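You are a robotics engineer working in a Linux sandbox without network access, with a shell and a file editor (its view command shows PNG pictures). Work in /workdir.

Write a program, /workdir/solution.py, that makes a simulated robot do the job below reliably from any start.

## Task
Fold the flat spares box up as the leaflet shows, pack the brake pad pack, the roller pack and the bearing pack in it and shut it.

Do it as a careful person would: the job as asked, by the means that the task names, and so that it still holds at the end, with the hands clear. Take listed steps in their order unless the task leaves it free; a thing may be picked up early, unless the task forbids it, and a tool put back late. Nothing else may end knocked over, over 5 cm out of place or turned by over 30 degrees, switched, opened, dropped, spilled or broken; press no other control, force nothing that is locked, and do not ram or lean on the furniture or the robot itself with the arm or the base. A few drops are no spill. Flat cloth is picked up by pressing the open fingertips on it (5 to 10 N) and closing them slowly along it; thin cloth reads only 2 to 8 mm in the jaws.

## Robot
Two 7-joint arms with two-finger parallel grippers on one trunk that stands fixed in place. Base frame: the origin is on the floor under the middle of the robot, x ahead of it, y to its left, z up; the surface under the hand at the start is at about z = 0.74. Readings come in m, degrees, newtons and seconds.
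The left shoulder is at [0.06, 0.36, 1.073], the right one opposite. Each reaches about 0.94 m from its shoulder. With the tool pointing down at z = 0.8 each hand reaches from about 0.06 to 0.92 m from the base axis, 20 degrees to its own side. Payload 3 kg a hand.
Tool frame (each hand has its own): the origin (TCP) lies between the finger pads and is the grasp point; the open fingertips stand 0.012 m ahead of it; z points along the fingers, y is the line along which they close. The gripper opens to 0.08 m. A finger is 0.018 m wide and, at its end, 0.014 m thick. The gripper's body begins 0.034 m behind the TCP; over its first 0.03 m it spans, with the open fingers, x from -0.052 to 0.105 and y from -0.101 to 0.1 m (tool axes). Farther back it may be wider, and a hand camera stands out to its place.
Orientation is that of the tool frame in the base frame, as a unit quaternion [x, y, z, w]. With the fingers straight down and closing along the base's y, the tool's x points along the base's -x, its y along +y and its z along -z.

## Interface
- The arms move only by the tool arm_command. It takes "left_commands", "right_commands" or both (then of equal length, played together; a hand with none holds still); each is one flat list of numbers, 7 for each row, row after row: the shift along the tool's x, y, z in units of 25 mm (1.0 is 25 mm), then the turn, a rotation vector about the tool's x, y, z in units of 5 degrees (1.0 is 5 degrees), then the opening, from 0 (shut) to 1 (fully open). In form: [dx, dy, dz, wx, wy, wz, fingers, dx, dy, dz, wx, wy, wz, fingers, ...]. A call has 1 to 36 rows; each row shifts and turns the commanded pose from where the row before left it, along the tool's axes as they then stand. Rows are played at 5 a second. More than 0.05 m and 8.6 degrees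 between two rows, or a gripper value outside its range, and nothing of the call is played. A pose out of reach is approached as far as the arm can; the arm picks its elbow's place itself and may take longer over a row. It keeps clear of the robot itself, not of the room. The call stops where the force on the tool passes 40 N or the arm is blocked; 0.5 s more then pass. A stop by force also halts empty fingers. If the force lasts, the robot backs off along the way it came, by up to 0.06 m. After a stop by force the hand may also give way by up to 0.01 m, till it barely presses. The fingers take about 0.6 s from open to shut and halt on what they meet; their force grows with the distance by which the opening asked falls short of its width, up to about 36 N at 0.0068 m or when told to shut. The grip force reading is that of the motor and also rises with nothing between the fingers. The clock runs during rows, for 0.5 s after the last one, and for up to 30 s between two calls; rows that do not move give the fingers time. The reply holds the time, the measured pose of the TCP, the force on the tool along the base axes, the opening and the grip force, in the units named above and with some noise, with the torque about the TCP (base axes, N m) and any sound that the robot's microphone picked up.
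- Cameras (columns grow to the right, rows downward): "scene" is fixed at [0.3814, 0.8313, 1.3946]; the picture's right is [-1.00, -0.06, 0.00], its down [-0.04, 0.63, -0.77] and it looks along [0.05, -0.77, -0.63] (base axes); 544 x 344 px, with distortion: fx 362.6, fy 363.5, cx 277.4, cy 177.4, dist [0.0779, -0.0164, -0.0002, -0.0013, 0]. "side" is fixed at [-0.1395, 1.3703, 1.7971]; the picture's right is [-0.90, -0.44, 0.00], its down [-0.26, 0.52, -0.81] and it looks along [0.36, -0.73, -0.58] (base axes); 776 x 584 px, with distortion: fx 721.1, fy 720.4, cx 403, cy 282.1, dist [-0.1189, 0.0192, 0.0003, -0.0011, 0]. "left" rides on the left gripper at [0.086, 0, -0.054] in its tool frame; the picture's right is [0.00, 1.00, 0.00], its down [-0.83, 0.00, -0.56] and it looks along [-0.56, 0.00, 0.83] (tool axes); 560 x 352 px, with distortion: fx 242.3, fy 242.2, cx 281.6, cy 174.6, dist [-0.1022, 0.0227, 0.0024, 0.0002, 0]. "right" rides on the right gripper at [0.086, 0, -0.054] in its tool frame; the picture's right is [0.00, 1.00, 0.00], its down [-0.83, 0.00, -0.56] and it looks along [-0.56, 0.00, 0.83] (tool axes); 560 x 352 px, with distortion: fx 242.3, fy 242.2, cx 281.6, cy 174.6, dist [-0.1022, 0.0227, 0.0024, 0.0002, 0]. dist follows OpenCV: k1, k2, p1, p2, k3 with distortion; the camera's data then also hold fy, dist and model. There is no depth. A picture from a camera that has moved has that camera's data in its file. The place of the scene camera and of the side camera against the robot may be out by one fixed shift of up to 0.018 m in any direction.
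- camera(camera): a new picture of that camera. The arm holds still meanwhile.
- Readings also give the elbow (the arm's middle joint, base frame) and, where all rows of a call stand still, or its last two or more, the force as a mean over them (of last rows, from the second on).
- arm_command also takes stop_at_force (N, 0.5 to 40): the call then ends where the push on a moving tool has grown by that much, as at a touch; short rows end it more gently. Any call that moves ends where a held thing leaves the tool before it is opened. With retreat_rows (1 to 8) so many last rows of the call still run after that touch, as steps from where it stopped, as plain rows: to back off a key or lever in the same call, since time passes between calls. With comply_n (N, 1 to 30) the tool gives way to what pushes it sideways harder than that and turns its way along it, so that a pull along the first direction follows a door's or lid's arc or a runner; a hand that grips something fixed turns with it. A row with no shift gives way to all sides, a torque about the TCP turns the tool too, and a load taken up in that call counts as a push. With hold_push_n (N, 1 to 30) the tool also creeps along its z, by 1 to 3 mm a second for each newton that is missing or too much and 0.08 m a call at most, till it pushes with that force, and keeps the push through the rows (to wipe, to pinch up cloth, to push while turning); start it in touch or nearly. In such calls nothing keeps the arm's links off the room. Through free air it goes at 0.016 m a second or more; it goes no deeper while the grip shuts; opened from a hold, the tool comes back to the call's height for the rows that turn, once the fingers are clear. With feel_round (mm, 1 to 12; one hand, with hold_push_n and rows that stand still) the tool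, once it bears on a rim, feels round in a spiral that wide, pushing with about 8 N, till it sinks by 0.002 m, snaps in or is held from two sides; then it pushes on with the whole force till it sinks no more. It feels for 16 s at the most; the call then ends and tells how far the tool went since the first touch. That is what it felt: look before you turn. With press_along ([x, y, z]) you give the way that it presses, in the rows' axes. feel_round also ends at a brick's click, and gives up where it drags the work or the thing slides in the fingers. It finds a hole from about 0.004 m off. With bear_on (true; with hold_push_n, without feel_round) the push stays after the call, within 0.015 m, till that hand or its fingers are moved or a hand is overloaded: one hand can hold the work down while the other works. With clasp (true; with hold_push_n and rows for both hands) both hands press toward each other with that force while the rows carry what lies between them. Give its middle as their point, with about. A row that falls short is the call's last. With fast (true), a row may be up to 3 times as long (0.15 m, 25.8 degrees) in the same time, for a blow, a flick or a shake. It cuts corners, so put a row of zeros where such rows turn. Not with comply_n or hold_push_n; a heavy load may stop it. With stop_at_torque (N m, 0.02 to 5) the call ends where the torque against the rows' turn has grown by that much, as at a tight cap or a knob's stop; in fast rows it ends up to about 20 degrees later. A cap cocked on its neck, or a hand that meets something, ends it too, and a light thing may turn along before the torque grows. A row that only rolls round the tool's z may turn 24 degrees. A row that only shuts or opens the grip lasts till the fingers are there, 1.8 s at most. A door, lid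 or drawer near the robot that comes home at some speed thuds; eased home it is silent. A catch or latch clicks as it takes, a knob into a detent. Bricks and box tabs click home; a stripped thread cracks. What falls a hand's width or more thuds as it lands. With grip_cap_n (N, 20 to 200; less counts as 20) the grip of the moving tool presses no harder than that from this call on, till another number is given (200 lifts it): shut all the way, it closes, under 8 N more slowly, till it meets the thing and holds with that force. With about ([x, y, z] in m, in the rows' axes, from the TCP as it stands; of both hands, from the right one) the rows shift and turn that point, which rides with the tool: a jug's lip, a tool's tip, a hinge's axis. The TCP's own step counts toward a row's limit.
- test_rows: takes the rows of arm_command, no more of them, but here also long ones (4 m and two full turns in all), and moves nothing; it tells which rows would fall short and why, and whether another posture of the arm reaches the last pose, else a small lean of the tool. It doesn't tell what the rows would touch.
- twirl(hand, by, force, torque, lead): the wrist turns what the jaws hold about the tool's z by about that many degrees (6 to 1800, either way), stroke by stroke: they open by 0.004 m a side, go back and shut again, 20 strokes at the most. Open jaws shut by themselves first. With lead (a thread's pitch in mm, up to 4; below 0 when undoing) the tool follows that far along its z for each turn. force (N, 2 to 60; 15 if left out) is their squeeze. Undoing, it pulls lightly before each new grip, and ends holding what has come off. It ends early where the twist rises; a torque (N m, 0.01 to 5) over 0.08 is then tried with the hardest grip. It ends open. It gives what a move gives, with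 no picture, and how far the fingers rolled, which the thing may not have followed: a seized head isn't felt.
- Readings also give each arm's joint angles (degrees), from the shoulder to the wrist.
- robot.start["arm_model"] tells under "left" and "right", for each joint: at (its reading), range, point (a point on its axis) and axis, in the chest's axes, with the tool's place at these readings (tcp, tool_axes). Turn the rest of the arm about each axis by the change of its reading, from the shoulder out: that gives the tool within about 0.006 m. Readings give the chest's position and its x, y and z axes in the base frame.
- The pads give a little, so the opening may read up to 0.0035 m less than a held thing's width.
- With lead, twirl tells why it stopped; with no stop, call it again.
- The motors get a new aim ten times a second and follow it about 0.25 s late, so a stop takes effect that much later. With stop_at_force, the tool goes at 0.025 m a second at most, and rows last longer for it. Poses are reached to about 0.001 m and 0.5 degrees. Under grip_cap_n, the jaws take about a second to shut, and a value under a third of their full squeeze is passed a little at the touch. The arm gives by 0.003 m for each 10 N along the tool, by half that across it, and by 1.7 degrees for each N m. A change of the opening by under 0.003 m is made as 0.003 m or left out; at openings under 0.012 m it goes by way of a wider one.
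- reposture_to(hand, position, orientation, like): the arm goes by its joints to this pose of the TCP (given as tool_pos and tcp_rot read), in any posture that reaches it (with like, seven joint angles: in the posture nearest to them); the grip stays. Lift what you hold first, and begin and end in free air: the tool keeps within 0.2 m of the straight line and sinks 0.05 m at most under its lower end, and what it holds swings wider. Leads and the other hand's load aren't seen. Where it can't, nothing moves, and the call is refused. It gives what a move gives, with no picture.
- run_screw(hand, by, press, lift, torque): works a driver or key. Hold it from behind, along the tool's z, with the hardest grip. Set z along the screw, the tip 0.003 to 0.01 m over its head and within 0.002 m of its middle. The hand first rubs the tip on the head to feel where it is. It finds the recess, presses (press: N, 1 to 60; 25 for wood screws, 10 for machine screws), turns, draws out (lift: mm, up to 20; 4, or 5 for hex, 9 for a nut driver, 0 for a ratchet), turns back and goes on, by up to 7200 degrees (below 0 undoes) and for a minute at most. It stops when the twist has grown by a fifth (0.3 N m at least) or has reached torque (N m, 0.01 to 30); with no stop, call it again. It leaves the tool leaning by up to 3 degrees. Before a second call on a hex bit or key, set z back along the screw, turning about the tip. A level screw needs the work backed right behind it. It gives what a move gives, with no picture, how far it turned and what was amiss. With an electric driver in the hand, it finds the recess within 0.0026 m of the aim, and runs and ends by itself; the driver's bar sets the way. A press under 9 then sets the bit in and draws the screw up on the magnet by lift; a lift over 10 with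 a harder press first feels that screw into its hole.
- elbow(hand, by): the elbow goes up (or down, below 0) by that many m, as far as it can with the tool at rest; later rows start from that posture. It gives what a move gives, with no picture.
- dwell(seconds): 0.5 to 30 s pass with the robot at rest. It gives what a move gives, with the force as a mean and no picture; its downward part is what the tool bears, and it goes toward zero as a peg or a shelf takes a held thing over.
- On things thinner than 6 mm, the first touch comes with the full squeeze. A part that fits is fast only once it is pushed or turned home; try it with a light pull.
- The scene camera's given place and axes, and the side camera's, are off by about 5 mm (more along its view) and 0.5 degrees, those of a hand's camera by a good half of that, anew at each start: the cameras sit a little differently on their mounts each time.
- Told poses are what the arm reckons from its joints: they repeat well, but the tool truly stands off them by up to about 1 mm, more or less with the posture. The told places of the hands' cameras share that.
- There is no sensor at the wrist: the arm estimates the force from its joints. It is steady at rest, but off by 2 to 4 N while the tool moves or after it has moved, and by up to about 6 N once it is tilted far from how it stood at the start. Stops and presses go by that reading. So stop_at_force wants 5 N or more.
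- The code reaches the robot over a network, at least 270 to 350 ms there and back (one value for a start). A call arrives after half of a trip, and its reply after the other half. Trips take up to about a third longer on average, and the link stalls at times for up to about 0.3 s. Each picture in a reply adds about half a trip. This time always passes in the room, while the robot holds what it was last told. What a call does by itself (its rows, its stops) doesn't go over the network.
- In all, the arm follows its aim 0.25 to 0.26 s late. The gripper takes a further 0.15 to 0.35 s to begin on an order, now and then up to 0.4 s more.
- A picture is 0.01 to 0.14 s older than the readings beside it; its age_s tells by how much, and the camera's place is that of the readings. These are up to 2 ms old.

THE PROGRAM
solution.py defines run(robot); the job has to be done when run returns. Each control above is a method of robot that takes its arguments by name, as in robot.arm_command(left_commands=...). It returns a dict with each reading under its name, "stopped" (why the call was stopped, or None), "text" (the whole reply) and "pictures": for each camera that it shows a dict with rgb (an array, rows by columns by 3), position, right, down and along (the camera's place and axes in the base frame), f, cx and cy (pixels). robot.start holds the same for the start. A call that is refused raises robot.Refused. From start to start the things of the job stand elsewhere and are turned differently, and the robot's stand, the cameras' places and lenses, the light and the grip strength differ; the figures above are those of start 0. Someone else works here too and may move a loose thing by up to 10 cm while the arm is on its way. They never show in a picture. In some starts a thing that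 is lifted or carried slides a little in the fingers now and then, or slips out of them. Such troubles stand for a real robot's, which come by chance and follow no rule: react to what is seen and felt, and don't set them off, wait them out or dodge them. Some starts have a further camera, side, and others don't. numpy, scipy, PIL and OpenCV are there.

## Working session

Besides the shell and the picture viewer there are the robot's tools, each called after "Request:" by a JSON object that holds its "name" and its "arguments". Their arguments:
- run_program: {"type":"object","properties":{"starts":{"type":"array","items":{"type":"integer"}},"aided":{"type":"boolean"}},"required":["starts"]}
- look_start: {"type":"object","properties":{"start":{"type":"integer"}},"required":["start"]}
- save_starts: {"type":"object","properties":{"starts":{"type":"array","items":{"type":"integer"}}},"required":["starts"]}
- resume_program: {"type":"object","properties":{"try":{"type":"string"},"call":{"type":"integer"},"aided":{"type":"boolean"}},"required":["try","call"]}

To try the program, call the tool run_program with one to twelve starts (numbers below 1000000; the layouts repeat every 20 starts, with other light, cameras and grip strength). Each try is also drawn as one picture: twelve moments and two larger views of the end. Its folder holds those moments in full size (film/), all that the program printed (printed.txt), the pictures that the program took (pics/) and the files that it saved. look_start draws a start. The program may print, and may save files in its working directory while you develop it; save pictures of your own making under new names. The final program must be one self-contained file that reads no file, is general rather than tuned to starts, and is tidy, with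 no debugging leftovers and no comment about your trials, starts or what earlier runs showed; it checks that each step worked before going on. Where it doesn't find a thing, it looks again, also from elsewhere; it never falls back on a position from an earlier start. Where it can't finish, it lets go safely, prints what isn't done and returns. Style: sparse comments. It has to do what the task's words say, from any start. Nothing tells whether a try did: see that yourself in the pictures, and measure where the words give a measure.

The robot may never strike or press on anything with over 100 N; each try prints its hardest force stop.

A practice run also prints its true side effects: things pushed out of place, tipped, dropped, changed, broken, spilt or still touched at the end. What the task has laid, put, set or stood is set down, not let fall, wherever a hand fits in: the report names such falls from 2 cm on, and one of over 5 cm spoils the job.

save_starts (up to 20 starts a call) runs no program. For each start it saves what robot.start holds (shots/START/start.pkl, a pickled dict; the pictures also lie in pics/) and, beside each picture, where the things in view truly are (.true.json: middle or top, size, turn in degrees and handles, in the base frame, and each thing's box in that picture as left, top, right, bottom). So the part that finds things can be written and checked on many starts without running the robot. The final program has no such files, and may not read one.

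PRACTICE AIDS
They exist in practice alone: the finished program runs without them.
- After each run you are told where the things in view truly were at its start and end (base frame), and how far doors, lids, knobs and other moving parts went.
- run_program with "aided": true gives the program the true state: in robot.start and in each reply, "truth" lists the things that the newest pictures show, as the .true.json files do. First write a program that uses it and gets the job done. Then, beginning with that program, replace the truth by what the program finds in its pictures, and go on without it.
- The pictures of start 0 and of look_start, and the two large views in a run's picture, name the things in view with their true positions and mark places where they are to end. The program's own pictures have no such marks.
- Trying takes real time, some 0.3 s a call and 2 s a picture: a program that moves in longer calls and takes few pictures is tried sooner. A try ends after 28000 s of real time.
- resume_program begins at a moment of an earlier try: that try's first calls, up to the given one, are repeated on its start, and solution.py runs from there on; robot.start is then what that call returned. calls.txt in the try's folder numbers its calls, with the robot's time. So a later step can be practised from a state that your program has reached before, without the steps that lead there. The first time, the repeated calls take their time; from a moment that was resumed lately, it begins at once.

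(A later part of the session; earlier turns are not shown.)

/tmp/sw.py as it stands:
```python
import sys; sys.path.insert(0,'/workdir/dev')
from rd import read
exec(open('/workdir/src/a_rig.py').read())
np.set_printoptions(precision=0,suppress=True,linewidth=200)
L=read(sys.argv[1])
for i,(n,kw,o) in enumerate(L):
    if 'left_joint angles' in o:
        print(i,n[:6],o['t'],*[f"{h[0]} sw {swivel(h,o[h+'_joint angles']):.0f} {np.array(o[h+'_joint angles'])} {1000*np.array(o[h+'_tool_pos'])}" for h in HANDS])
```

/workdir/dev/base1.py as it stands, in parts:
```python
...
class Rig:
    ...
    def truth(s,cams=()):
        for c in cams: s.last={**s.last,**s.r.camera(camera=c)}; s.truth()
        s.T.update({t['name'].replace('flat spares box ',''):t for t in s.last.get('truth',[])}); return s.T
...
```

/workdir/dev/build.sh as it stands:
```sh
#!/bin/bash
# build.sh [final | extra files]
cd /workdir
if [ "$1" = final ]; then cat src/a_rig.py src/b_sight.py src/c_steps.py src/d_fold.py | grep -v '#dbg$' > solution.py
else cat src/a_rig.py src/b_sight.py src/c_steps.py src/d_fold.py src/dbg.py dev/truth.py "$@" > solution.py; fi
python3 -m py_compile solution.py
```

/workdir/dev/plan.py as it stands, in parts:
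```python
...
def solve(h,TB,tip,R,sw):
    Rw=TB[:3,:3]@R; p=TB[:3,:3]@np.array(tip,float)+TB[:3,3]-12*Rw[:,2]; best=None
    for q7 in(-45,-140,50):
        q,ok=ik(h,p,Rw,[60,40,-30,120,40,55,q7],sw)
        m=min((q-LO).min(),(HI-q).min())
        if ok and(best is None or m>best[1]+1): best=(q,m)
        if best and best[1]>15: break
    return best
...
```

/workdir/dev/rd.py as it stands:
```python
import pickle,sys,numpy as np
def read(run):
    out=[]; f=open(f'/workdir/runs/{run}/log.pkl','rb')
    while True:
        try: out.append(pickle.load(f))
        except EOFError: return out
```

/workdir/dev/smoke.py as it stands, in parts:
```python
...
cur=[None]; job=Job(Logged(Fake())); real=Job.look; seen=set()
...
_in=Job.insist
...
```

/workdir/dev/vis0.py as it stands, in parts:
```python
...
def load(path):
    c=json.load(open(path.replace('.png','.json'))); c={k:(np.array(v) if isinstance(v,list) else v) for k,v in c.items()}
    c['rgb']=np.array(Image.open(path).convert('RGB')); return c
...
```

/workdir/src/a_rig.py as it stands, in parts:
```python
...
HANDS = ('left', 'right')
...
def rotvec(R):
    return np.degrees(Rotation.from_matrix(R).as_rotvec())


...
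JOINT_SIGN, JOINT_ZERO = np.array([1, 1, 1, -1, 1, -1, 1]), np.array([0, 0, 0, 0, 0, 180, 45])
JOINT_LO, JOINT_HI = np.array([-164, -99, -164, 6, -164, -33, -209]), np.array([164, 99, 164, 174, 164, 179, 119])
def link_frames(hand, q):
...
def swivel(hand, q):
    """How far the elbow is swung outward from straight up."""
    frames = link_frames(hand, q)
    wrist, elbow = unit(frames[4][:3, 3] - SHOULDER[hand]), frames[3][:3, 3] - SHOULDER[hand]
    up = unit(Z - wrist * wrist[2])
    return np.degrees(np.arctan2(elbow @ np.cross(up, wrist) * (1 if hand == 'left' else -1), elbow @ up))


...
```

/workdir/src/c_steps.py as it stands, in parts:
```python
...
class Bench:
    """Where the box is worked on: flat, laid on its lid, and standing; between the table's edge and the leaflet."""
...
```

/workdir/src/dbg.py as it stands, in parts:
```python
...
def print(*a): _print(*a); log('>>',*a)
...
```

```bash
cd /workdir; python3 /tmp/sw.py 070_start12 | awk '$1>=134 && $1<=167' | cut -c1-90; python3 - <<'E'
import sys,re; sys.path.insert(0,'/workdir/dev')
from rd import read
L=read('070_start12')
keys=set()
for i,(n,kw,o) in enumerate(L):
    keys|=set(o)
    t=o.get('text','')
    extra=[l for l in t.split('\n') if not re.match(r'(t|left_\w+( \w+)?|right_\w+( \w+)?|chest \w+|truth.*|picture.*):',l)]
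    if extra and n!='camera': print(i,n,[e[:330] for e in extra])
print(keys)
L=read('071_start12')
for i,(n,kw,o) in enumerate(L):
    t=o.get('text','')
    extra=[l for l in t.split('\n') if not re.match(r'(t|left_\w+( \w+)?|right_\w+( \w+)?|chest \w+|truth.*|picture.*):',l)]
    if extra and n!='camera': print(i,n,[e[:330] for e in extra])
E
```

```text
135 arm_co 262.7 l sw 58 [ -45.   60.   80.  128.  -54.   66. -101.] [454.  78. 875.] r sw
136 arm_co 265.9 l sw 33 [-85.  33.  99. 159. -55.  41. -17.] [388. 209. 880.] r sw 55 [-5
139 arm_co 269.5 l sw 33 [-84.  34.  99. 159. -55.  42. -18.] [388. 209. 880.] r sw 55 [-4
140 arm_co 271.9 l sw 33 [-84.  34.  99. 159. -55.  42. -18.] [388. 209. 880.] r sw 55 [-4
141 arm_co 273.4 l sw 33 [-84.  34.  99. 159. -55.  42. -18.] [388. 209. 880.] r sw 55 [-4
142 arm_co 275.8 l sw 5 [-56.   4.  93. 174. -32.   8. -12.] [254. 150. 810.] r sw 55 [-46
143 arm_co 276.9 l sw 5 [-56.   4.  93. 174. -32.   8. -12.] [254. 151. 810.] r sw 55 [-46
144 dwell 283.6 l sw 5 [-56.   4.  93. 174. -32.   8. -12.] [254. 151. 810.] r sw 55 [-46.
145 arm_co 285.6 l sw 5 [-56.   4.  91. 174. -32.   8. -14.] [261. 156. 810.] r sw 55 [-46
146 arm_co 288.5 l sw 17 [-22.  32.  32. 139. -52.  21. -24.] [488. 214. 756.] r sw 55 [-4
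147 arm_co 290.6 l sw -6 [-53.  -6.  73. 146.  10.  36. -68.] [487. 214. 921.] r sw 55 [-4
148 arm_co 292.7 l sw -6 [-53.  -6.  73. 146.  10.  36. -68.] [487. 213. 921.] r sw 55 [-6
149 arm_co 294.3 l sw -15 [-31. -17.  63. 162.  32.  30. -77.] [387. 208. 881.] r sw 54 [-
152 arm_co 297.9 l sw -15 [-31. -17.  63. 162.  32.  30. -77.] [387. 208. 881.] r sw 54 [-
153 arm_co 300.4 l sw -15 [-31. -17.  63. 162.  32.  30. -77.] [387. 208. 881.] r sw 54 [-
154 arm_co 301.8 l sw -15 [-31. -17.  63. 162.  32.  30. -77.] [387. 208. 881.] r sw 54 [-
155 arm_co 303.0 l sw -15 [-31. -17.  63. 162.  32.  30. -77.] [387. 208. 881.] r sw 54 [-
156 arm_co 306.0 l sw -33 [-38. -34. 110. 165.  87.  32. -91.] [252. 149. 788.] r sw 54 [-
157 arm_co 311.8 l sw -39 [-53. -42. 113. 152.  79.  39. -88.] [325.  97. 789.] r sw 54 [-
158 dwell 318.6 l sw -39 [-53. -42. 113. 152.  79.  39. -88.] [325.  97. 789.] r sw 54 [-4
159 arm_co 322.2 l sw -37 [-31. -37.  88. 163.  68.  41. -85.] [307. 145. 849.] r sw 54 [-
160 arm_co 324.8 l sw -40 [ -97.  -48.  121.  130.   68.   43. -106.] [536. 202. 789.] r s
161 arm_co 330.4 l sw -39 [-86. -46. 121. 133.  68.  41. -96.] [487. 126. 789.] r sw 54 [-
162 dwell 337.2 l sw -39 [-86. -46. 121. 133.  68.  41. -96.] [487. 126. 789.] r sw 54 [-4
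163 arm_co 341.6 l sw -37 [-80. -39. 108. 140.  60.  44. -97.] [487. 177. 849.] r sw 54 [-
164 arm_co 343.4 l sw -37 [-80. -39. 108. 140.  60.  44. -97.] [488. 177. 849.] r sw 54 [-
165 arm_co 345.2 l sw -36 [-46. -36.  82. 159.  58.  44. -95.] [388. 208. 881.] r sw 54 [-
1 arm_command ["left joints allow a turn about the tool's z of: [210.0, -100.0]", "right joints allow a turn about the tool's z of: [100.0, -220.0]"]
4 arm_command ["left joints allow a turn about the tool's z of: [180.0, -240.0]", "right joints allow a turn about the tool's z of: [170.0, -160.0]"]
7 arm_command ["left joints allow a turn about the tool's z of: [170.0, -240.0]", "right joints allow a turn about the tool's z of: [170.0, -160.0]"]
8 arm_command ["right joints allow a turn about the tool's z of: [180.0, -140.0]"]
10 arm_command ["right joints allow a turn about the tool's z of: [230.0, -190.0]"]
12 arm_command ["right joints allow a turn about the tool's z of: [230.0, -200.0]"]
13 arm_command ["right joints allow a turn about the tool's z of: [230.0, -200.0]"]
14 arm_command ["right joints allow a turn about the tool's z of: [230.0, -200.0]"]
15 arm_command ["right joints allow a turn about the tool's z of: [180.0, -190.0]"]
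16 arm_command ["right joints allow a turn about the tool's z of: [100.0, -220.0]"]
17 arm_command ["right joints allow a turn about the tool's z of: [150.0, -270.0]"]
18 arm_command ["right joints allow a turn about the tool's z of: [160.0, -270.0]"]
19 arm_command ["right joints allow a turn about the tool's z of: [150.0, -260.0]"]
21 arm_command ["left joints allow a turn about the tool's z of: [170.0, -250.0]", "right joints allow a turn about the tool's z of: [150.0, -260.0]"]
22 arm_command ["right joints allow a turn about the tool's z of: [130.0, -210.0]"]
24 arm_command ["right joints allow a turn about the tool's z of: [170.0, -250.0]"]
26 arm_command ["right joints allow a turn about the tool's z of: [170.0, -250.0]"]
27 arm_command ["right joints allow a turn about the tool's z of: [170.0, -260.0]"]
28 arm_command ["right joints allow a turn about the tool's z of: [170.0, -260.0]"]
29 arm_command ["right joints allow a turn about the tool's z of: [120.0, -200.0]"]
30 arm_command ["right joints allow a turn about the tool's z of: [150.0, -260.0]"]
31 arm_command ["right joints allow a turn about the tool's z of: [160.0, -260.0]"]
32 arm_command ["right joints allow a turn about the tool's z of: [160.0, -270.0]"]
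33 arm_command ["right joints allow a turn about the tool's z of: [110.0, -220.0]"]
35 arm_command ["left joints allow a turn about the tool's z of: [170.0, -250.0]", "right joints allow a turn about the tool's z of: [110.0, -220.0]"]
36 arm_command ["right joints allow a turn about the tool's z of: [140.0, -190.0]"]
38 arm_command ["right joints allow a turn about the tool's z of: [190.0, -230.0]"]
40 arm_command ["right joints allow a turn about the tool's z of: [190.0, -230.0]"]
41 arm_command ["right joints allow a turn about the tool's z of: [190.0, -230.0]"]
42 arm_command ["right joints allow a turn about the tool's z of: [190.0, -230.0]"]
43 arm_command ["right joints allow a turn about the tool's z of: [180.0, -230.0]"]
44 arm_command ["right joints allow a turn about the tool's z of: [140.0, -260.0]"]
45 arm_command ["right joints allow a turn about the tool's z of: [140.0, -260.0]"]
46 arm_command ["right joints allow a turn about the tool's z of: [140.0, -260.0]"]
47 arm_command ["right joints allow a turn about the tool's z of: [140.0, -260.0]"]
49 arm_command ["left joints allow a turn about the tool's z of: [160.0, -230.0]", "right joints allow a turn about the tool's z of: [200.0, -190.0]"]
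52 arm_command ["left joints allow a turn about the tool's z of: [60.0, -270.0]"]
53 arm_command ["left joints allow a turn about the tool's z of: [60.0, -270.0]"]
54 arm_command ["left joints allow a turn about the tool's z of: [60.0, -270.0]"]
55 arm_command ["left joints allow a turn about the tool's z of: [60.0, -270.0]"]
56 arm_command ["right joints allow a turn about the tool's z of: [220.0, -190.0]"]
57 arm_command ["right joints allow a turn about the tool's z of: [220.0, -190.0]"]
58 arm_command ["right joints allow a turn about the tool's z of: [220.0, -190.0]"]
59 arm_command ["right joints allow a turn about the tool's z of: [220.0, -190.0]"]
60 arm_command ["left joints allow a turn about the tool's z of: [70.0, -260.0]", "right joints allow a turn about the tool's z of: [230.0, -190.0]", 'stops so far: 1, the hardest at 40 N', 'stopped in row 19 (left hand): the force on the tool passed its limit at 40 N (the readings are from after the stop); the commanded pose is now the measured one']
61 arm_command ["left joints allow a turn about the tool's z of: [180.0, -240.0]", 'stops so far: 1, the hardest at 40 N']
62 arm_command ["right joints allow a turn about the tool's z of: [190.0, -190.0]", 'stops so far: 1, the hardest at 40 N']
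63 arm_command ["left joints allow a turn about the tool's z of: [160.0, -230.0]", "right joints allow a turn about the tool's z of: [190.0, -190.0]", 'stops so far: 1, the hardest at 40 N']
66 arm_command ["left joints allow a turn about the tool's z of: [70.0, -260.0]", 'stops so far: 1, the hardest at 40 N']
67 arm_command ["left joints allow a turn about the tool's z of: [60.0, -260.0]", 'stops so far: 1, the hardest at 40 N']
68 arm_command ["left joints allow a turn about the tool's z of: [60.0, -260.0]", 'stops so far: 1, the hardest at 40 N']
69 arm_command ["right joints allow a turn about the tool's z of: [230.0, -190.0]", 'stops so far: 1, the hardest at 40 N']
70 arm_command ["right joints allow a turn about the tool's z of: [230.0, -190.0]", 'stops so far: 1, the hardest at 40 N']
71 arm_command ["right joints allow a turn about the tool's z of: [230.0, -190.0]", 'stops so far: 1, the hardest at 40 N']
72 arm_command ["right joints allow a turn about the tool's z of: [230.0, -190.0]", 'stops so far: 1, the hardest at 40 N']
73 arm_command ["left joints allow a turn about the tool's z of: [70.0, -250.0]", "right joints allow a turn about the tool's z of: [240.0, -190.0]", 'stops so far: 1, the hardest at 40 N']
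74 arm_command ["left joints allow a turn about the tool's z of: [180.0, -210.0]", "right joints allow a turn about the tool's z of: [220.0, -120.0]", 'stops so far: 1, the hardest at 40 N']
77 reposture_to ['stops so far: 1, the hardest at 40 N']
78 reposture_to ['stops so far: 1, the hardest at 40 N']
79 arm_command ["left joints allow a turn about the tool's z of: [110.0, -250.0]", "right joints allow a turn about the tool's z of: [30.0, -300.0]", 'stops so far: 1, the hardest at 40 N']
82 arm_command ["right joints allow a turn about the tool's z of: [20.0, -310.0]", 'stops so far: 1, the hardest at 40 N']
83 arm_command ["right joints allow a turn about the tool's z of: [10.0, -310.0]", 'stops so far: 1, the hardest at 40 N']
84 arm_command ["right joints allow a turn about the tool's z of: [10.0, -310.0]", 'stops so far: 1, the hardest at 40 N']
85 arm_command ["right joints allow a turn about the tool's z of: [10.0, -310.0]", 'stops so far: 1, the hardest at 40 N']
86 arm_command ["left joints allow a turn about the tool's z of: [110.0, -210.0]", 'stops so far: 1, the hardest at 40 N']
87 arm_command ["left joints allow a turn about the tool's z of: [110.0, -210.0]", 'stops so far: 1, the hardest at 40 N']
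88 arm_command ["left joints allow a turn about the tool's z of: [110.0, -300.0]", 'stops so far: 1, the hardest at 40 N']
89 arm_command ["left joints allow a turn about the tool's z of: [110.0, -300.0]", 'stops so far: 1, the hardest at 40 N']
90 arm_command ["left joints allow a turn about the tool's z of: [110.0, -300.0]", 'stops so far: 1, the hardest at 40 N']
91 arm_command ["left joints allow a turn about the tool's z of: [110.0, -300.0]", 'stops so far: 1, the hardest at 40 N']
92 arm_command ["left joints allow a turn about the tool's z of: [110.0, -300.0]", 'stops so far: 1, the hardest at 40 N']
93 arm_command ["left joints allow a turn about the tool's z of: [110.0, -210.0]", 'stops so far: 1, the hardest at 40 N']
94 arm_command ["left joints allow a turn about the tool's z of: [110.0, -210.0]", 'stops so far: 1, the hardest at 40 N']
95 arm_command ["left joints allow a turn about the tool's z of: [110.0, -260.0]", 'stops so far: 1, the hardest at 40 N']
96 arm_command ["left joints allow a turn about the tool's z of: [110.0, -300.0]", 'stops so far: 1, the hardest at 40 N']
97 arm_command ["left joints allow a turn about the tool's z of: [110.0, -300.0]", 'stops so far: 1, the hardest at 40 N']
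99 arm_command ["left joints allow a turn about the tool's z of: [110.0, -300.0]", 'stops so far: 1, the hardest at 40 N']
100 arm_command ["left joints allow a turn about the tool's z of: [110.0, -240.0]", 'stops so far: 1, the hardest at 40 N']
101 dwell ['stops so far: 1, the hardest at 40 N']
102 arm_command ["left joints allow a turn about the tool's z of: [110.0, -300.0]", 'stops so far: 1, the hardest at 40 N']
103 arm_command ["right joints allow a turn about the tool's z of: [30.0, -300.0]", 'stops so far: 1, the hardest at 40 N']
106 arm_command ["left joints allow a turn about the tool's z of: [110.0, -280.0]", 'stops so far: 1, the hardest at 40 N']
107 arm_command ["left joints allow a turn about the tool's z of: [120.0, -260.0]", "right joints allow a turn about the tool's z of: [60.0, -310.0]", 'stops so far: 1, the hardest at 40 N']
110 arm_command ["left joints allow a turn about the tool's z of: [110.0, -270.0]", 'stops so far: 1, the hardest at 40 N']
111 arm_command ["left joints allow a turn about the tool's z of: [110.0, -270.0]", 'stops so far: 1, the hardest at 40 N']
112 arm_command ["left joints allow a turn about the tool's z of: [110.0, -270.0]", 'stops so far: 1, the hardest at 40 N']
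113 arm_command ["left joints allow a turn about the tool's z of: [110.0, -270.0]", 'stops so far: 1, the hardest at 40 N']
114 arm_command ["right joints allow a turn about the tool's z of: [120.0, -300.0]", 'stops so far: 1, the hardest at 40 N']
115 arm_command ["right joints allow a turn about the tool's z of: [110.0, -300.0]", 'stops so far: 1, the hardest at 40 N']
116 arm_command ["right joints allow a turn about the tool's z of: [110.0, -310.0]", 'stops so far: 1, the hardest at 40 N']
117 arm_command ["right joints allow a turn about the tool's z of: [110.0, -310.0]", 'stops so far: 1, the hardest at 40 N']
118 arm_command ["right joints allow a turn about the tool's z of: [110.0, -310.0]", 'stops so far: 1, the hardest at 40 N']
119 arm_command ["right joints allow a turn about the tool's z of: [110.0, -310.0]", 'stops so far: 1, the hardest at 40 N']
120 arm_command ["right joints allow a turn about the tool's z of: [110.0, -310.0]", 'stops so far: 1, the hardest at 40 N']
121 arm_command ["right joints allow a turn about the tool's z of: [110.0, -310.0]", 'stops so far: 1, the hardest at 40 N']
122 arm_command ["right joints allow a turn about the tool's z of: [110.0, -300.0]", 'stops so far: 1, the hardest at 40 N']
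123 arm_command ["right joints allow a turn about the tool's z of: [110.0, -300.0]", 'stops so far: 1, the hardest at 40 N']
124 arm_command ["right joints allow a turn about the tool's z of: [120.0, -300.0]", 'stops so far: 1, the hardest at 40 N']
125 arm_command ["right joints allow a turn about the tool's z of: [110.0, -310.0]", 'stops so far: 1, the hardest at 40 N']
126 arm_command ["right joints allow a turn about the tool's z of: [60.0, -310.0]", 'stops so far: 1, the hardest at 40 N']
128 arm_command ["right joints allow a turn about the tool's z of: [110.0, -310.0]", 'stops so far: 1, the hardest at 40 N']
129 arm_command ["right joints allow a turn about the tool's z of: [140.0, -290.0]", 'stops so far: 1, the hardest at 40 N']
130 dwell ['stops so far: 1, the hardest at 40 N']
131 arm_command ["right joints allow a turn about the tool's z of: [70.0, -290.0]", 'stops so far: 1, the hardest at 40 N']
132 arm_command ["left joints allow a turn about the tool's z of: [110.0, -260.0]", 'stops so far: 1, the hardest at 40 N']
135 arm_command ["right joints allow a turn about the tool's z of: [130.0, -240.0]", 'stops so far: 1, the hardest at 40 N']
136 arm_command ["left joints allow a turn about the tool's z of: [200.0, -160.0]", "right joints allow a turn about the tool's z of: [190.0, -180.0]", 'stops so far: 1, the hardest at 40 N']
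139 arm_command ["right joints allow a turn about the tool's z of: [140.0, -180.0]", 'stops so far: 1, the hardest at 40 N']
140 arm_command ["right joints allow a turn about the tool's z of: [140.0, -190.0]", 'stops so far: 1, the hardest at 40 N']
141 arm_command ["right joints allow a turn about the tool's z of: [140.0, -190.0]", 'stops so far: 1, the hardest at 40 N']
< truncated lines 138-160 >
...]
171 arm_command ["left joints allow a turn about the tool's z of: [80.0, -250.0]", 'stops so far: 2, the hardest at 40 N']
172 arm_command ["left joints allow a turn about the tool's z of: [80.0, -250.0]", 'stops so far: 2, the hardest at 40 N']
173 arm_command ["left joints allow a turn about the tool's z of: [80.0, -250.0]", 'stops so far: 2, the hardest at 40 N']
174 arm_command ["right joints allow a turn about the tool's z of: [220.0, -180.0]", 'stops so far: 2, the hardest at 40 N']
175 arm_command ["right joints allow a turn about the tool's z of: [180.0, -190.0]", 'stops so far: 2, the hardest at 40 N']
176 dwell ['stops so far: 2, the hardest at 40 N']
177 arm_command ["right joints allow a turn about the tool's z of: [210.0, -180.0]", 'stops so far: 2, the hardest at 40 N']
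178 arm_command ["right joints allow a turn about the tool's z of: [220.0, -210.0]", 'stops so far: 2, the hardest at 40 N']
179 arm_command ["right joints allow a turn about the tool's z of: [210.0, -210.0]", 'stops so far: 2, the hardest at 40 N']
180 dwell ['stops so far: 2, the hardest at 40 N']
181 arm_command ["right joints allow a turn about the tool's z of: [160.0, -200.0]", 'stops so far: 2, the hardest at 40 N']
182 arm_command ["left joints allow a turn about the tool's z of: [110.0, -230.0]", 'stops so far: 2, the hardest at 40 N']
183 arm_command ["right joints allow a turn about the tool's z of: [170.0, -190.0]", 'stops so far: 2, the hardest at 40 N']
186 arm_command ["left joints allow a turn about the tool's z of: [110.0, -230.0]", "right joints allow a turn about the tool's z of: [170.0, -190.0]", 'stops so far: 2, the hardest at 40 N']
189 arm_command ["left joints allow a turn about the tool's z of: [80.0, -250.0]", 'stops so far: 2, the hardest at 40 N']
190 arm_command ["left joints allow a turn about the tool's z of: [80.0, -250.0]", 'stops so far: 2, the hardest at 40 N']
191 arm_command ["left joints allow a turn about the tool's z of: [80.0, -250.0]", 'stops so far: 2, the hardest at 40 N']
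192 arm_command ["right joints allow a turn about the tool's z of: [230.0, -190.0]", 'stops so far: 2, the hardest at 40 N']
193 arm_command ["right joints allow a turn about the tool's z of: [230.0, -190.0]", 'stops so far: 2, the hardest at 40 N']
194 arm_command ["right joints allow a turn about the tool's z of: [140.0, -190.0]", 'stops so far: 2, the hardest at 40 N']
195 arm_command ["right joints allow a turn about the tool's z of: [140.0, -190.0]", 'stops so far: 2, the hardest at 40 N']
196 arm_command ["right joints allow a turn about the tool's z of: [140.0, -190.0]", 'stops so far: 2, the hardest at 40 N']
197 arm_command ["right joints allow a turn about the tool's z of: [140.0, -190.0]", 'stops so far: 2, the hardest at 40 N']
198 arm_command ["right joints allow a turn about the tool's z of: [230.0, -190.0]", 'stops so far: 2, the hardest at 40 N']
199 arm_command ["right joints allow a turn about the tool's z of: [230.0, -190.0]", 'stops so far: 2, the hardest at 40 N']
200 arm_command ["right joints allow a turn about the tool's z of: [230.0, -190.0]", 'stops so far: 2, the hardest at 40 N']
201 arm_command ["right joints allow a turn about the tool's z of: [230.0, -190.0]", 'stops so far: 2, the hardest at 40 N']
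202 arm_command ["right joints allow a turn about the tool's z of: [230.0, -190.0]", 'stops so far: 2, the hardest at 40 N']
203 arm_command ["right joints allow a turn about the tool's z of: [140.0, -190.0]", 'stops so far: 2, the hardest at 40 N']
204 arm_command ["right joints allow a turn about the tool's z of: [140.0, -190.0]", 'stops so far: 2, the hardest at 40 N']
205 arm_command ["right joints allow a turn about the tool's z of: [140.0, -190.0]", 'stops so far: 2, the hardest at 40 N']
206 arm_command ["right joints allow a turn about the tool's z of: [230.0, -190.0]", 'stops so far: 2, the hardest at 40 N']
207 arm_command ["right joints allow a turn about the tool's z of: [230.0, -190.0]", 'stops so far: 2, the hardest at 40 N']
208 arm_command ["right joints allow a turn about the tool's z of: [230.0, -190.0]", 'stops so far: 2, the hardest at 40 N']
209 arm_command ["right joints allow a turn about the tool's z of: [230.0, -190.0]", 'stops so far: 2, the hardest at 40 N']
210 arm_command ["right joints allow a turn about the tool's z of: [160.0, -190.0]", 'stops so far: 2, the hardest at 40 N']
211 arm_command ["right joints allow a turn about the tool's z of: [140.0, -190.0]", 'stops so far: 2, the hardest at 40 N']
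212 arm_command ["right joints allow a turn about the tool's z of: [160.0, -190.0]", 'stops so far: 2, the hardest at 40 N']
214 arm_command ["right joints allow a turn about the tool's z of: [140.0, -190.0]", 'stops so far: 2, the hardest at 40 N']
215 arm_command ["right joints allow a turn about the tool's z of: [170.0, -190.0]", 'stops so far: 2, the hardest at 40 N']
216 dwell ['stops so far: 2, the hardest at 40 N']
217 arm_command ["right joints allow a turn about the tool's z of: [170.0, -190.0]", 'stops so far: 2, the hardest at 40 N']
218 arm_command ["left joints allow a turn about the tool's z of: [110.0, -230.0]", 'stops so far: 2, the hardest at 40 N']
221 arm_command ["left joints allow a turn about the tool's z of: [110.0, -230.0]", 'stops so far: 2, the hardest at 40 N']
222 arm_command ["left joints allow a turn about the tool's z of: [80.0, -250.0]", 'stops so far: 2, the hardest at 40 N']
223 arm_command ["left joints allow a turn about the tool's z of: [80.0, -250.0]", 'stops so far: 2, the hardest at 40 N']
224 arm_command ["left joints allow a turn about the tool's z of: [80.0, -250.0]", 'stops so far: 2, the hardest at 40 N']
225 arm_command ["right joints allow a turn about the tool's z of: [100.0, -270.0]", 'stops so far: 2, the hardest at 40 N']
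226 arm_command ["right joints allow a turn about the tool's z of: [110.0, -290.0]", 'stops so far: 2, the hardest at 40 N']
227 arm_command ["right joints allow a turn about the tool's z of: [120.0, -290.0]", 'stops so far: 2, the hardest at 40 N']
228 arm_command ["right joints allow a turn about the tool's z of: [120.0, -290.0]", 'stops so far: 2, the hardest at 40 N']
229 arm_command ["right joints allow a turn about the tool's z of: [120.0, -290.0]", 'stops so far: 2, the hardest at 40 N']
230 arm_command ["right joints allow a turn about the tool's z of: [120.0, -290.0]", 'stops so far: 2, the hardest at 40 N']
231 arm_command ["right joints allow a turn about the tool's z of: [120.0, -290.0]", 'stops so far: 2, the hardest at 40 N']
232 arm_command ["right joints allow a turn about the tool's z of: [120.0, -290.0]", 'stops so far: 2, the hardest at 40 N']
233 dwell ['stops so far: 2, the hardest at 40 N']
234 arm_command ["right joints allow a turn about the tool's z of: [120.0, -290.0]", 'stops so far: 2, the hardest at 40 N']
235 arm_command ["right joints allow a turn about the tool's z of: [80.0, -280.0]", 'stops so far: 2, the hardest at 40 N']
236 arm_command ["left joints allow a turn about the tool's z of: [110.0, -230.0]", "right joints allow a turn about the tool's z of: [70.0, -280.0]", 'stops so far: 2, the hardest at 40 N']
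237 arm_command ["right joints allow a turn about the tool's z of: [170.0, -190.0]", 'stops so far: 2, the hardest at 40 N']
240 arm_command ["left joints allow a turn about the tool's z of: [120.0, -230.0]", 'stops so far: 2, the hardest at 40 N']
241 arm_command ["right joints allow a turn about the tool's z of: [220.0, -190.0]", 'stops so far: 2, the hardest at 40 N']
242 arm_command ["left joints allow a turn about the tool's z of: [110.0, -230.0]", 'stops so far: 2, the hardest at 40 N']
243 arm_command ["left joints allow a turn about the tool's z of: [80.0, -250.0]", 'stops so far: 2, the hardest at 40 N']
244 arm_command ["left joints allow a turn about the tool's z of: [80.0, -250.0]", 'stops so far: 2, the hardest at 40 N']
245 arm_command ["left joints allow a turn about the tool's z of: [80.0, -250.0]", 'stops so far: 2, the hardest at 40 N']
246 arm_command ["right joints allow a turn about the tool's z of: [90.0, -270.0]", 'stops so far: 2, the hardest at 40 N']
247 arm_command ["right joints allow a turn about the tool's z of: [110.0, -290.0]", 'stops so far: 2, the hardest at 40 N']
248 arm_command ["right joints allow a turn about the tool's z of: [110.0, -290.0]", 'stops so far: 3, the hardest at 45 N', 'stopped in row 8 (right hand): the force on the tool passed its limit at 45 N (the readings are from after the stop); the commanded pose is now the measured one']
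249 arm_command ["left joints allow a turn about the tool's z of: [120.0, -230.0]", 'stops so far: 3, the hardest at 45 N']
250 arm_command ["right joints allow a turn about the tool's z of: [70.0, -290.0]", 'stops so far: 3, the hardest at 45 N']
251 arm_command ["left joints allow a turn about the tool's z of: [110.0, -230.0]", 'stops so far: 3, the hardest at 45 N']
252 arm_command ["left joints allow a turn about the tool's z of: [80.0, -40.0]", 'stops so far: 3, the hardest at 45 N']
253 arm_command ["left joints allow a turn about the tool's z of: [90.0, -10.0]", 'stops so far: 3, the hardest at 45 N']
254 arm_command ["left joints allow a turn about the tool's z of: [90.0, 0.0]", 'stops so far: 3, the hardest at 45 N']
255 arm_command ["right joints allow a turn about the tool's z of: [100.0, -270.0]", 'stops so far: 3, the hardest at 45 N']
256 arm_command ["right joints allow a turn about the tool's z of: [90.0, -290.0]", 'stops so far: 3, the hardest at 45 N']
257 arm_command ["right joints allow a turn about the tool's z of: [80.0, -290.0]", 'stops so far: 4, the hardest at 47 N', 'stopped in row 9 (right hand): the force on the tool passed its limit at 47 N (the readings are from after the stop); the commanded pose is now the measured one']
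258 arm_command ["left joints allow a turn about the tool's z of: [120.0, -230.0]", 'stops so far: 4, the hardest at 47 N']
259 arm_command ["right joints allow a turn about the tool's z of: [70.0, -290.0]", 'stops so far: 4, the hardest at 47 N']
260 arm_command ["left joints allow a turn about the tool's z of: [110.0, -230.0]", 'stops so far: 4, the hardest at 47 N']
261 arm_command ["left joints allow a turn about the tool's z of: [80.0, -140.0]", 'stops so far: 4, the hardest at 47 N']
262 arm_command ["left joints allow a turn about the tool's z of: [90.0, -30.0]", 'stops so far: 4, the hardest at 47 N']
263 arm_command ["left joints allow a turn about the tool's z of: [90.0, -20.0]", 'stops so far: 4, the hardest at 47 N']
264 arm_command ["right joints allow a turn about the tool's z of: [100.0, -270.0]", 'stops so far: 4, the hardest at 47 N']
265 arm_command ["right joints allow a turn about the tool's z of: [90.0, -290.0]", 'stops so far: 4, the hardest at 47 N']
266 arm_command ["right joints allow a turn about the tool's z of: [80.0, -290.0]", 'stops so far: 5, the hardest at 47 N', 'stopped in row 8 (right hand): the force on the tool passed its limit at 43 N (the readings are from after the stop); the commanded pose is now the measured one']
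267 arm_command ["left joints allow a turn about the tool's z of: [120.0, -230.0]", 'stops so far: 5, the hardest at 47 N']
268 arm_command ["right joints allow a turn about the tool's z of: [70.0, -290.0]", 'stops so far: 5, the hardest at 47 N']
{'right_tcp_rot', 'left_mean force', 'stopped in row 9 (right hand)', 't', 'left_elbow', 'right_mean force', 'left_tool_pos', "right joints allow a turn about the tool's z of", 'truth', 'left_grip_force', 'left_torque', 'right_tool_pos', 'stopped in row 9 (left hand)', 'right_joint angles', 'text', "left joints allow a turn about the tool's z of", 'right_contact_force', 'right_finger_gap', 'right_grip_force', 'stopped', 'stopped in row 8 (right hand)', 'arm_model', 'stops so far', 'right_elbow', 'left_finger_gap', 'chest position', 'stopped in row 19 (left hand)', 'left_contact_force', 'chest axes', 'left_joint angles', 'left_tcp_rot', 'taken', 'left hand out of reach, approached as far as the arm can', 'pictures', 'right_torque'}
0 start ['taken']
1 arm_command ["left joints allow a turn about the tool's z of: [110.0, -230.0]", 'stops so far: 2, the hardest at 40 N']
2 arm_command ["left joints allow a turn about the tool's z of: [80.0, -250.0]", 'stops so far: 2, the hardest at 40 N']
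3 arm_command ["left joints allow a turn about the tool's z of: [80.0, -250.0]", 'stops so far: 2, the hardest at 40 N']
4 arm_command ["left joints allow a turn about the tool's z of: [80.0, -250.0]", 'stops so far: 2, the hardest at 40 N']
5 arm_command ["right joints allow a turn about the tool's z of: [100.0, -270.0]", 'stops so far: 2, the hardest at 40 N']
6 arm_command ["right joints allow a turn about the tool's z of: [110.0, -290.0]", 'stops so far: 2, the hardest at 40 N']
7 arm_command ["right joints allow a turn about the tool's z of: [120.0, -290.0]", 'stops so far: 2, the hardest at 40 N']
8 arm_command ["right joints allow a turn about the tool's z of: [120.0, -290.0]", 'stops so far: 2, the hardest at 40 N', 'stopped in row 8 (right hand): the held thing left the tool; the commanded pose is now the measured one']
9 arm_command ["left joints allow a turn about the tool's z of: [80.0, -250.0]", "right joints allow a turn about the tool's z of: [120.0, -290.0]", 'stops so far: 2, the hardest at 40 N']
10 arm_command ["right joints allow a turn about the tool's z of: [120.0, -290.0]", 'stops so far: 2, the hardest at 40 N']
11 arm_command ["right joints allow a turn about the tool's z of: [120.0, -290.0]", 'stops so far: 2, the hardest at 40 N']
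12 arm_command ["right joints allow a turn about the tool's z of: [120.0, -290.0]", 'stops so far: 2, the hardest at 40 N']
13 arm_command ["right joints allow a turn about the tool's z of: [120.0, -290.0]", 'stops so far: 2, the hardest at 40 N']
14 arm_command ["right joints allow a turn about the tool's z of: [120.0, -290.0]", 'stops so far: 2, the hardest at 40 N']
15 arm_command ["right joints allow a turn about the tool's z of: [120.0, -290.0]", 'stops so far: 2, the hardest at 40 N']
16 arm_command ["right joints allow a turn about the tool's z of: [120.0, -290.0]", 'heard: click, click', 'stops so far: 2, the hardest at 40 N']
17 dwell ['stops so far: 2, the hardest at 40 N']
18 arm_command ["right joints allow a turn about the tool's z of: [120.0, -290.0]", 'stops so far: 2, the hardest at 40 N']
19 arm_command ["right joints allow a turn about the tool's z of: [80.0, -280.0]", 'stops so far: 2, the hardest at 40 N']
20 arm_command ["left joints allow a turn about the tool's z of: [110.0, -230.0]", "right joints allow a turn about the tool's z of: [70.0, -280.0]", 'stops so far: 2, the hardest at 40 N']
21 arm_command ["right joints allow a turn about the tool's z of: [170.0, -190.0]", 'stops so far: 2, the hardest at 40 N']
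```

```bash
cd /workdir; cat dev/smoke.py; cat dev/rd.py; cat > /tmp/ik.py <<'E'
import sys; sys.path.insert(0,'/workdir/dev')
from rd import read
exec(open('/workdir/src/a_rig.py').read())
np.set_printoptions(precision=0,suppress=True,linewidth=200)
def jac(h,q):
    T=link_frames(h,q)[-1]
    return T,np.column_stack([(lambda U:np.r_[(U[:3,3]-T[:3,3])/1000,np.radians(rotvec(U[:3,:3]@T[:3,:3].T))])(link_frames(h,q+0.01*d)[-1])/np.radians(0.01) for d in np.eye(7)])
def track(h,q,p,R):
    for _ in range(6):
        T,J=jac(h,q); e=np.r_[(p-T[:3,3])/1000,np.radians(rotvec(R@T[:3,:3].T))]
        if np.abs(e).max()<1e-4: break
        e*=min(1,0.03/np.abs(e).max()) if _<3 else 1
        q=np.clip(q+np.degrees(J.T@np.linalg.solve(J@J.T+1e-5*np.eye(6),e)),JOINT_LO,JOINT_HI)
    return q
L=read(sys.argv[1]); prev=L[0][2]
for i,(n,kw,o) in enumerate(L):
    if n=='arm_command' and not o['stopped']:
        for h in HANDS:
            if h+'_commands' in kw:
                q=np.array(prev[h+'_joint angles'],float); T=link_frames(h,q)[-1]; p,R=T[:3,3],T[:3,:3]; s0=swivel(h,q)
                for r in np.reshape(kw[h+'_commands'],(-1,7)):
                    p=p+R@r[:3]*25; R=R@Rotation.from_rotvec(np.radians(5*r[3:6])).as_matrix(); q=track(h,q,p,R)
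                s1=swivel(h,o[h+'_joint angles'])
                if abs(s1-s0)>6 or abs(swivel(h,q)-s1)>4: print(i,h[0],'%.0f -> %.0f model %.0f'%(s0,s1,swivel(h,q)),end=' | ')
    if 'left_joint angles' in o: prev=o
E
python3 /tmp/ik.py 070_start12
```

```text
"""kinematic mock: replays the survey of a logged run, then fakes everything; reports unreachable poses"""
import sys,os; sys.path.insert(0,'/workdir/dev')
from rd import read
os.makedirs('/tmp/smoke',exist_ok=True); os.chdir('/tmp/smoke')
exec(open('/workdir/solution.py').read())
L=read(sys.argv[1]); pics=[o for n,kw,o in L if n=='camera']
class Fake:
    Refused=KeyError; start=L[0][2]
    def __init__(s): s.r={k:v for k,v in s.start.items() if k not in('pictures','truth')}; s.r['stopped']=None; s.poses=[]
    def camera(s,camera): return pics.pop(0) if pics else 1/0
    def dwell(s,seconds): s.r['t']+=seconds; return dict(s.r)
    def reposture_to(s,hand,position,orientation,like): s.r[hand+'_tool_pos']=position; s.r[hand+'_tcp_rot']=orientation; s.r['t']+=3; return dict(s.r)
    def arm_command(s,**kw):
        for h in HANDS:
            if h+'_commands' not in kw: continue
            p=1000*np.array(s.r[h+'_tool_pos']); R=Rotation.from_quat(s.r[h+'_tcp_rot']).as_matrix(); rows=np.reshape(kw[h+'_commands'],(-1,7))
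            for r in rows:
                assert np.linalg.norm(r[:3])<2 and np.linalg.norm(r[3:6])*5<8.6 and 0<=r[6]<=1,r
                p=p+R@r[:3]*25; R=R@Rotation.from_rotvec(np.radians(r[3:6]*5)).as_matrix()
            s.r[h+'_tool_pos']=p/1000; s.r[h+'_tcp_rot']=Rotation.from_matrix(R).as_quat()
            s.r[h+'_finger_gap']=max(r[6]*80,job.packs and h=='right' and 47*(cur[0] in(clear_away,pack_in)) or 9*(cur[0] in(raise_back_wall,stand_tray)))/1000
            s.r[h+'_contact_force']=[0,0,4*max(0,743+12-p[2])]
            if len(sys.argv)>2:
                q=max((np.array(joints_for(h,p,R,e)) for e in (10,45)),key=lambda q:min((q-JOINT_LO).min(),(JOINT_HI-q).min())); m=min((q-JOINT_LO).min(),(JOINT_HI-q).min())
                if m<5: print('TIGHT',cur[0].__name__,h,p,q.round())
        s.r['t']+=0.2*len(rows)+0.9; return dict(s.r)
cur=[None]; job=Job(Logged(Fake())); real=Job.look; seen=set()
def look(g,*gs,hands=HANDS):
    if cur[0] is survey: return real(g,*gs,hands=hands)
    for n,v in (gs[0] if gs else {}).items():
        k=(cur[0],n,cur[1]); g.box[n]=v if np.size(v)==1 else (15 if v[1]==40 else min(v[1]-1,90) if k in seen else g.box[n]); seen.add(k)
    if cur[0] is raise_back_wall and gs[0] is LAID: g.box['base']=34
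    if cur[0] is stand_tray: g.box['back wall']=32*(gs[0] is STANDING); g.box['base']=34*(gs[0] is LAID)
    g.set_frame(*g.box.place()); return []
Job.look=look; _cal=Job.calibrate; Job.calibrate=lambda g,v: v and _cal(g,v)
see_pack=lambda g,n: (setattr(g.packs[n],'score',1),g.packs[n])[1]
_le=lift_edge
def lift_edge(*a):
    try: return _le(*a)
    except Trouble: return 0
_in=Job.insist
def ins(g,what,step,*a,**k):
    cur[:]=[step,a]; _in(g,what,step,*a,**k)
    if step is survey: print('bench',g.bench.flat,g.bench.laid,g.bench.standing,g.table.near)
    if step is clear_away: print(a,g.packs[a[0]].at)
Job.insist=ins
work(job); print('t',job.reply['t'],job.robot.n)
import pickle,sys,numpy as np
def read(run):
    out=[]; f=open(f'/workdir/runs/{run}/log.pkl','rb')
    while True:
        try: out.append(pickle.load(f))
        except EOFError: return out
49 r -2 -> 9 model 8 | 52 l 6 -> -8 model -9 | 61 l -4 -> 6 model 7 | 62 r 12 -> 3 model 3 | 63 r 3 -> 13 model 13 | 66 l 7 -> -6 model -7 | 74 l -5 -> 7 model 8 | 74 r 14 -> -4 model -6 | 79 r 37 -> 30 model 29 | 103 r 36 -> 29 model 27 | 107 r 29 -> 38 model 38 | 135 r 35 -> 43 model 43 | 136 l 58 -> 33 model 34 | 136 r 43 -> 55 model 56 | 142 l 33 -> 5 model 9 | 143 l 5 -> 5 model 12 | 145 l 5 -> 5 model 38 | 147 l 17 -> -6 model -8 | 149 l -6 -> -15 model -16 | 156 l -15 -> -33 model 2 | 168 l -36 -> -28 model -28 | 171 l -28 -> -28 model -22 | 178 r 51 -> 45 model 43 | 189 l -26 -> -27 model -19 | 222 l -23 -> -25 model -16 | 225 r 49 -> 32 model 32 | 237 r 34 -> 49 model 49 | 240 l -22 -> -31 model -31 | 242 l -31 -> -22 model -22 | 243 l -22 -> -22 model -16 | 246 r 50 -> 32 model 32 | 249 l -23 -> -36 model 15 | 251 l -36 -> -29 model -29 | 252 l -29 -> -48 model -24 | 
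```

```bash
cd /workdir; cat > dev/kin.py <<'E'
def jac(h,q):
    F=link_frames(h,q); T=F[-1]; m=(-1 if h=='left' else 1)*JOINT_SIGN
    ax=np.array([f[:3,2]*s for f,s in zip(F[:7],m)]); 
    return T,np.vstack([np.cross(ax,(T[:3,3]-np.array([f[:3,3] for f in F[:7]]))/1000).T,ax.T])
def track(h,q,p,R):
    for _ in range(8):
        T,J=jac(h,q); e=np.r_[(p-T[:3,3])/1000,np.radians(rotvec(R@T[:3,:3].T))]
        if np.abs(e).max()<1e-4: break
        e*=min(1,0.03/np.abs(e).max()) if _<5 else 1
        q=np.clip(q+np.degrees(J.T@np.linalg.solve(J@J.T+1e-5*np.eye(6),e)),JOINT_LO,JOINT_HI)
    return q
def sigma(h,q): return np.linalg.svd(jac(h,q)[1]*np.array([1,1,1,.3,.3,.3])[:,None],compute_uv=False)[-1]
E
cat > /tmp/ik2.py <<'E'
import sys; sys.path.insert(0,'/workdir/dev')
from rd import read
exec(open('/workdir/src/a_rig.py').read()); exec(open('/workdir/dev/kin.py').read())
np.set_printoptions(precision=0,suppress=True,linewidth=200)
L=read(sys.argv[1]); prev=L[0][2]
for i,(n,kw,o) in enumerate(L):
    if str(i) in sys.argv[2:]:
        for h in HANDS:
            if h+'_commands' in kw:
                q=np.array(prev[h+'_joint angles'],float); T=link_frames(h,q)[-1]; p,R=T[:3,3],T[:3,:3]
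                for k,r in enumerate(np.reshape(kw[h+'_commands'],(-1,7))):
                    p=p+R@r[:3]*25; R=R@Rotation.from_rotvec(np.radians(5*r[3:6])).as_matrix(); q=track(h,q,p,R)
                    if k%6==0: print(i,h[0],k,p,q,'sw %.0f sig %.3f'%(swivel(h,q),sigma(h,q)))
                print(' end',np.array(o[h+'_joint angles']),np.array(o[h+'_tool_pos'])*1000,o[h+'_contact_force'],o['t']-prev['t'])
    if 'left_joint angles' in o: prev=o
E
python3 /tmp/ik2.py 070_start12 60 73
```

```text
60 l 0 [406. 399. 756.] [  24.   21.  -22.  154.   78.   20. -153.] sw -8 sig 0.062
60 l 6 [407. 355. 756.] [  28.   20.  -18.  154.   81.   18. -149.] sw -7 sig 0.058
60 l 12 [407. 311. 756.] [  31.   20.  -15.  153.   84.   16. -145.] sw -5 sig 0.054
60 l 18 [408. 267. 756.] [  35.   21.  -11.  152.   85.   14. -140.] sw -4 sig 0.051
 end [  33.   20.  -12.  153.   84.   14. -141.] [407. 284. 757.] [-3.8, 0.5, 6.8] 4.5
60 r 0 [437.  90. 757.] [ 31.  38.  17. 122.  -2.  15. -56.] sw 11 sig 0.114
60 r 6 [435.  45. 757.] [ 26.  35.  19. 128.  -2.  11. -59.] sw 11 sig 0.105
60 r 12 [433.   1. 757.] [ 20.  33.  20. 135.  -1.   9. -62.] sw 11 sig 0.097
60 r 18 [431. -43. 757.] [ 14.  31.  22. 140.  -1.   6. -66.] sw 12 sig 0.091
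 end [ 15.  32.  22. 138.  -2.   7. -64.] [433. -25. 757.] [0.5, -0.6, 2.4] 4.5
73 l 0 [412. 299. 756.] [  35.   21.  -17.  152.   84.   16. -143.] sw -6 sig 0.056
73 l 6 [410. 258. 756.] [  38.   21.  -14.  151.   86.   15. -139.] sw -5 sig 0.053
 end [  39.   21.  -12.  151.   86.   14. -137.] [408. 247. 757.] [0.6, 6.2, 13.4] 2.6000000000000085
73 r 0 [437. -11. 757.] [ 14.  34.  24. 135. -11.   9. -56.] sw 13 sig 0.096
73 r 6 [432. -52. 757.] [  8.  31.  25. 141. -12.   6. -59.] sw 13 sig 0.089
 end [  6.  31.  26. 142. -12.   5. -60.] [430. -63. 757.] [0.7, 6.2, 10.8] 2.6000000000000085
```

```bash
cd /workdir; python3 - <<'E'
s=open('dev/smoke.py').read()
s=s.replace("L=read(sys.argv[1])","exec(open('/workdir/dev/kin.py').read()); import collections; W=collections.OrderedDict()\nL=read(sys.argv[1])")
s=s.replace("s.r['t']+=3; return dict(s.r)","s.r['t']+=3; s.r[hand+'_joint angles']=q=track(hand,np.array(like),1000*np.array(position),Rotation.from_quat(orientation).as_matrix()); note(hand,q,1000*np.array(position)); return dict(s.r)")
s=s.replace("R=R@Rotation.from_rotvec(np.radians(r[3:6]*5)).as_matrix()\n","R=R@Rotation.from_rotvec(np.radians(r[3:6]*5)).as_matrix()\n                s.r[h+'_joint angles']=q=track(h,np.array(s.r[h+'_joint angles'],float),p,R); note(h,q,p)\n")
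a=s.index("            if len(sys.argv)>2:"); b=s.index("        s.r['t']+=0.2")
s=s[:a]+s[b:]
s=s.replace("class Fake:","""def note(h,q,p):
    m=np.minimum(q-JOINT_LO,JOINT_HI-q); k=(cur[0].__name__+' '+' '.join(map(str,cur[1])),h[0]); w=W.setdefault(k,[9,999,0,999,-999,9,None])
    sg=sigma(h,q); sw=swivel(h,q)
    w[0]=min(w[0],sg); w[3]=min(w[3],sw); w[4]=max(w[4],sw)
    if p[2]<800: w[5]=min(w[5],sg)
    if m.min()<w[1]: w[1:3]=m.min(),m.argmin()+1; w[6]=p
class Fake:""")
s=s.replace("    cur[:]=[step,a]; _in(g,what,step,*a,**k)\n","""    cur[:]=[step,a]; c=f'/tmp/smoke/{sys.argv[1]}.pkl'
    if step is survey and os.path.exists(c):
        d,r=pickle.load(open(c,'rb')); g.__dict__.update(d); g.robot._r.r=r; g.reply=dict(r); g.bench=Bench(g.table)
    else: _in(g,what,step,*a,**k)
    if step is survey: pickle.dump(({k:v for k,v in g.__dict__.items() if k not in('robot','reply')},g.robot._r.r),open(c,'wb'))
    cur[:]=[type('after_'+step.__name__,(),{}),()]
""")
s=s.replace("    if step is clear_away: print(a,g.packs[a[0]].at)\n","")
s=s.replace("print('bench',g.bench.flat,g.bench.laid,g.bench.standing,g.table.near)","print(sys.argv[1],g.bench.flat,end=' ')")
s+="""for (k,h),w in W.items():
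    if len(sys.argv)>2 or w[5]<0.06 or w[0]<0.04 or w[1]<6: print('  %s %s sig %.3f low %.3f j%d %.0f sw %.0f..%.0f'%(k,h,w[0],w[5],w[2],w[1],w[3],w[4]),w[6].round())
"""
open('dev/smoke.py','w').write(s)
E
dev/build.sh; time python3 dev/smoke.py 068_start12 all
```

```text
Traceback (most recent call last):
  File "/workdir/dev/smoke.py", line 56, in <module>
    work(job); print('t',job.reply['t'],job.robot.n)
    ~~~~^^^^^
  File "<string>", line 1376, in work
  File "/workdir/dev/smoke.py", line 54, in ins
    if step is survey: print(sys.argv[1],g.bench.flat,end=' ')
                       ~~~~~^^^^^^^^^^^^^^^^^^^^^^^^^^^^^^^^^^
TypeError: print() got an unexpected keyword argument 'end'

real	0m4.134s
user	0m4.956s
sys	0m0.112s
```

```bash
cd /workdir; sed -i "s/print(sys.argv\[1\],g.bench.flat,end=' ')/_print(sys.argv[1],g.bench.flat,end=' ')/; s/^exec(open('\/workdir\/solution.py').read())/exec(open('\/workdir\/solution.py').read()); st=lambda *a:0/" dev/smoke.py; time python3 dev/smoke.py 068_start12 all
```

```text
068_start12 [410.   50.    9.4] Traceback (most recent call last):
  File "/workdir/dev/smoke.py", line 56, in <module>
    work(job); print('t',job.reply['t'],job.robot.n)
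    ~~~~^^^^^
  File "<string>", line 1389, in work
  File "/workdir/dev/smoke.py", line 51, in ins
    else: _in(g,what,step,*a,**k)
          ~~~^^^^^^^^^^^^^^^^^^^^
  File "<string>", line 1454, in _dinsist
  File "<string>", line 782, in insist
  File "<string>", line 1242, in lock_front
  File "<string>", line 1219, in roll_over
  File "<string>", line 204, in go
  File "<string>", line 187, in move
  File "<string>", line 1433, in call
  File "/workdir/dev/smoke.py", line 25, in arm_command
    assert np.linalg.norm(r[:3])<2 and np.linalg.norm(r[3:6])*5<8.6 and 0<=r[6]<=1,r
           ^^^^^^^^^^^^^^^^^^^^^^^^^^^^^^^^^^^^^^^^^^^^^^^^^^^^^^^^^^^^^^^^^^^^^^^
AssertionError: [ 0.  0.  0.  0.  0.  0. -0.]

real	0m1.732s
user	0m1.852s
sys	0m0.075s
```

```bash
cd /workdir; python3 - <<'E'
import sys,re; sys.path.insert(0,'/workdir/dev')
from rd import read
L=read('070_start12')
for i,(n,kw,o) in enumerate(L):
    for k in o:
        if 'reach' in k: print(i,k,':',o[k], o['stopped'])
E
python3 /tmp/tr.py 070_start12 142 146 left; python3 - <<'E'
import sys,re; sys.path.insert(0,'/workdir/dev')
from rd import read
exec(open('/workdir/src/a_rig.py').read())
L=read('070_start12'); o=L[141][2]; p=1000*np.array(o['left_tool_pos']); R=Rotation.from_quat(o['left_tcp_rot']).as_matrix()
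for i in (142,143,145,146):
    for r in np.reshape(L[i][1]['left_commands'],(-1,7)):
        p=p+R@r[:3]*25; R=R@Rotation.from_rotvec(np.radians(5*r[3:6])).as_matrix()
    print(i,p.round(),np.array(L[i][2]['left_tool_pos'])*1000)
E
```

```text
142 left hand out of reach, approached as far as the arm can : row 7 (row 7: the arm would meet the robot's body; short by 0.021 m and 0.0 degrees) None
143 left hand out of reach, approached as far as the arm can : row 1 (row 1: the arm would meet the robot's body; short by 0.007 m and 0.0 degrees) None
145 left hand out of reach, approached as far as the arm can : row 4 (row 4: the arm would meet the robot's body; short by 0.006 m and 0.0 degrees) None
142 arm_co 275.8  l [-143.3  116.6   58.3] F [ 0.5  0.2 -0.1] gap 0.0 
143 arm_co 276.9  l [-142.5  117.3   58.3] F [ 0.8 -0.2 -0.3] gap 0.0 
144 dwell 283.6  l [-142.5  117.2   58.3] F [ 0.9 -0.3 -0.4] gap 0.0 
145 arm_co 285.6  l [-134.9  121.    58.5] F [ 0.7  0.8 -3. ] gap 48.1 
146 arm_co 288.5  l [ 98.4 139.3   3.5] F [ 0.1  1.  -1. ] gap 0.0 stopped in row 9 (left hand): the force on the tool passed its limit at 40 N (the readings are from after the stop); the commanded pose is now the measured one
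142 [253. 150. 789.] [253.7 150.  810.3]
143 [325.  97. 789.] [254.4 150.8 810.3]
145 [309. 145. 849.] [261.2 155.8 810.5]
146 [533. 201. 788.] [487.8 214.2 755.5]
```

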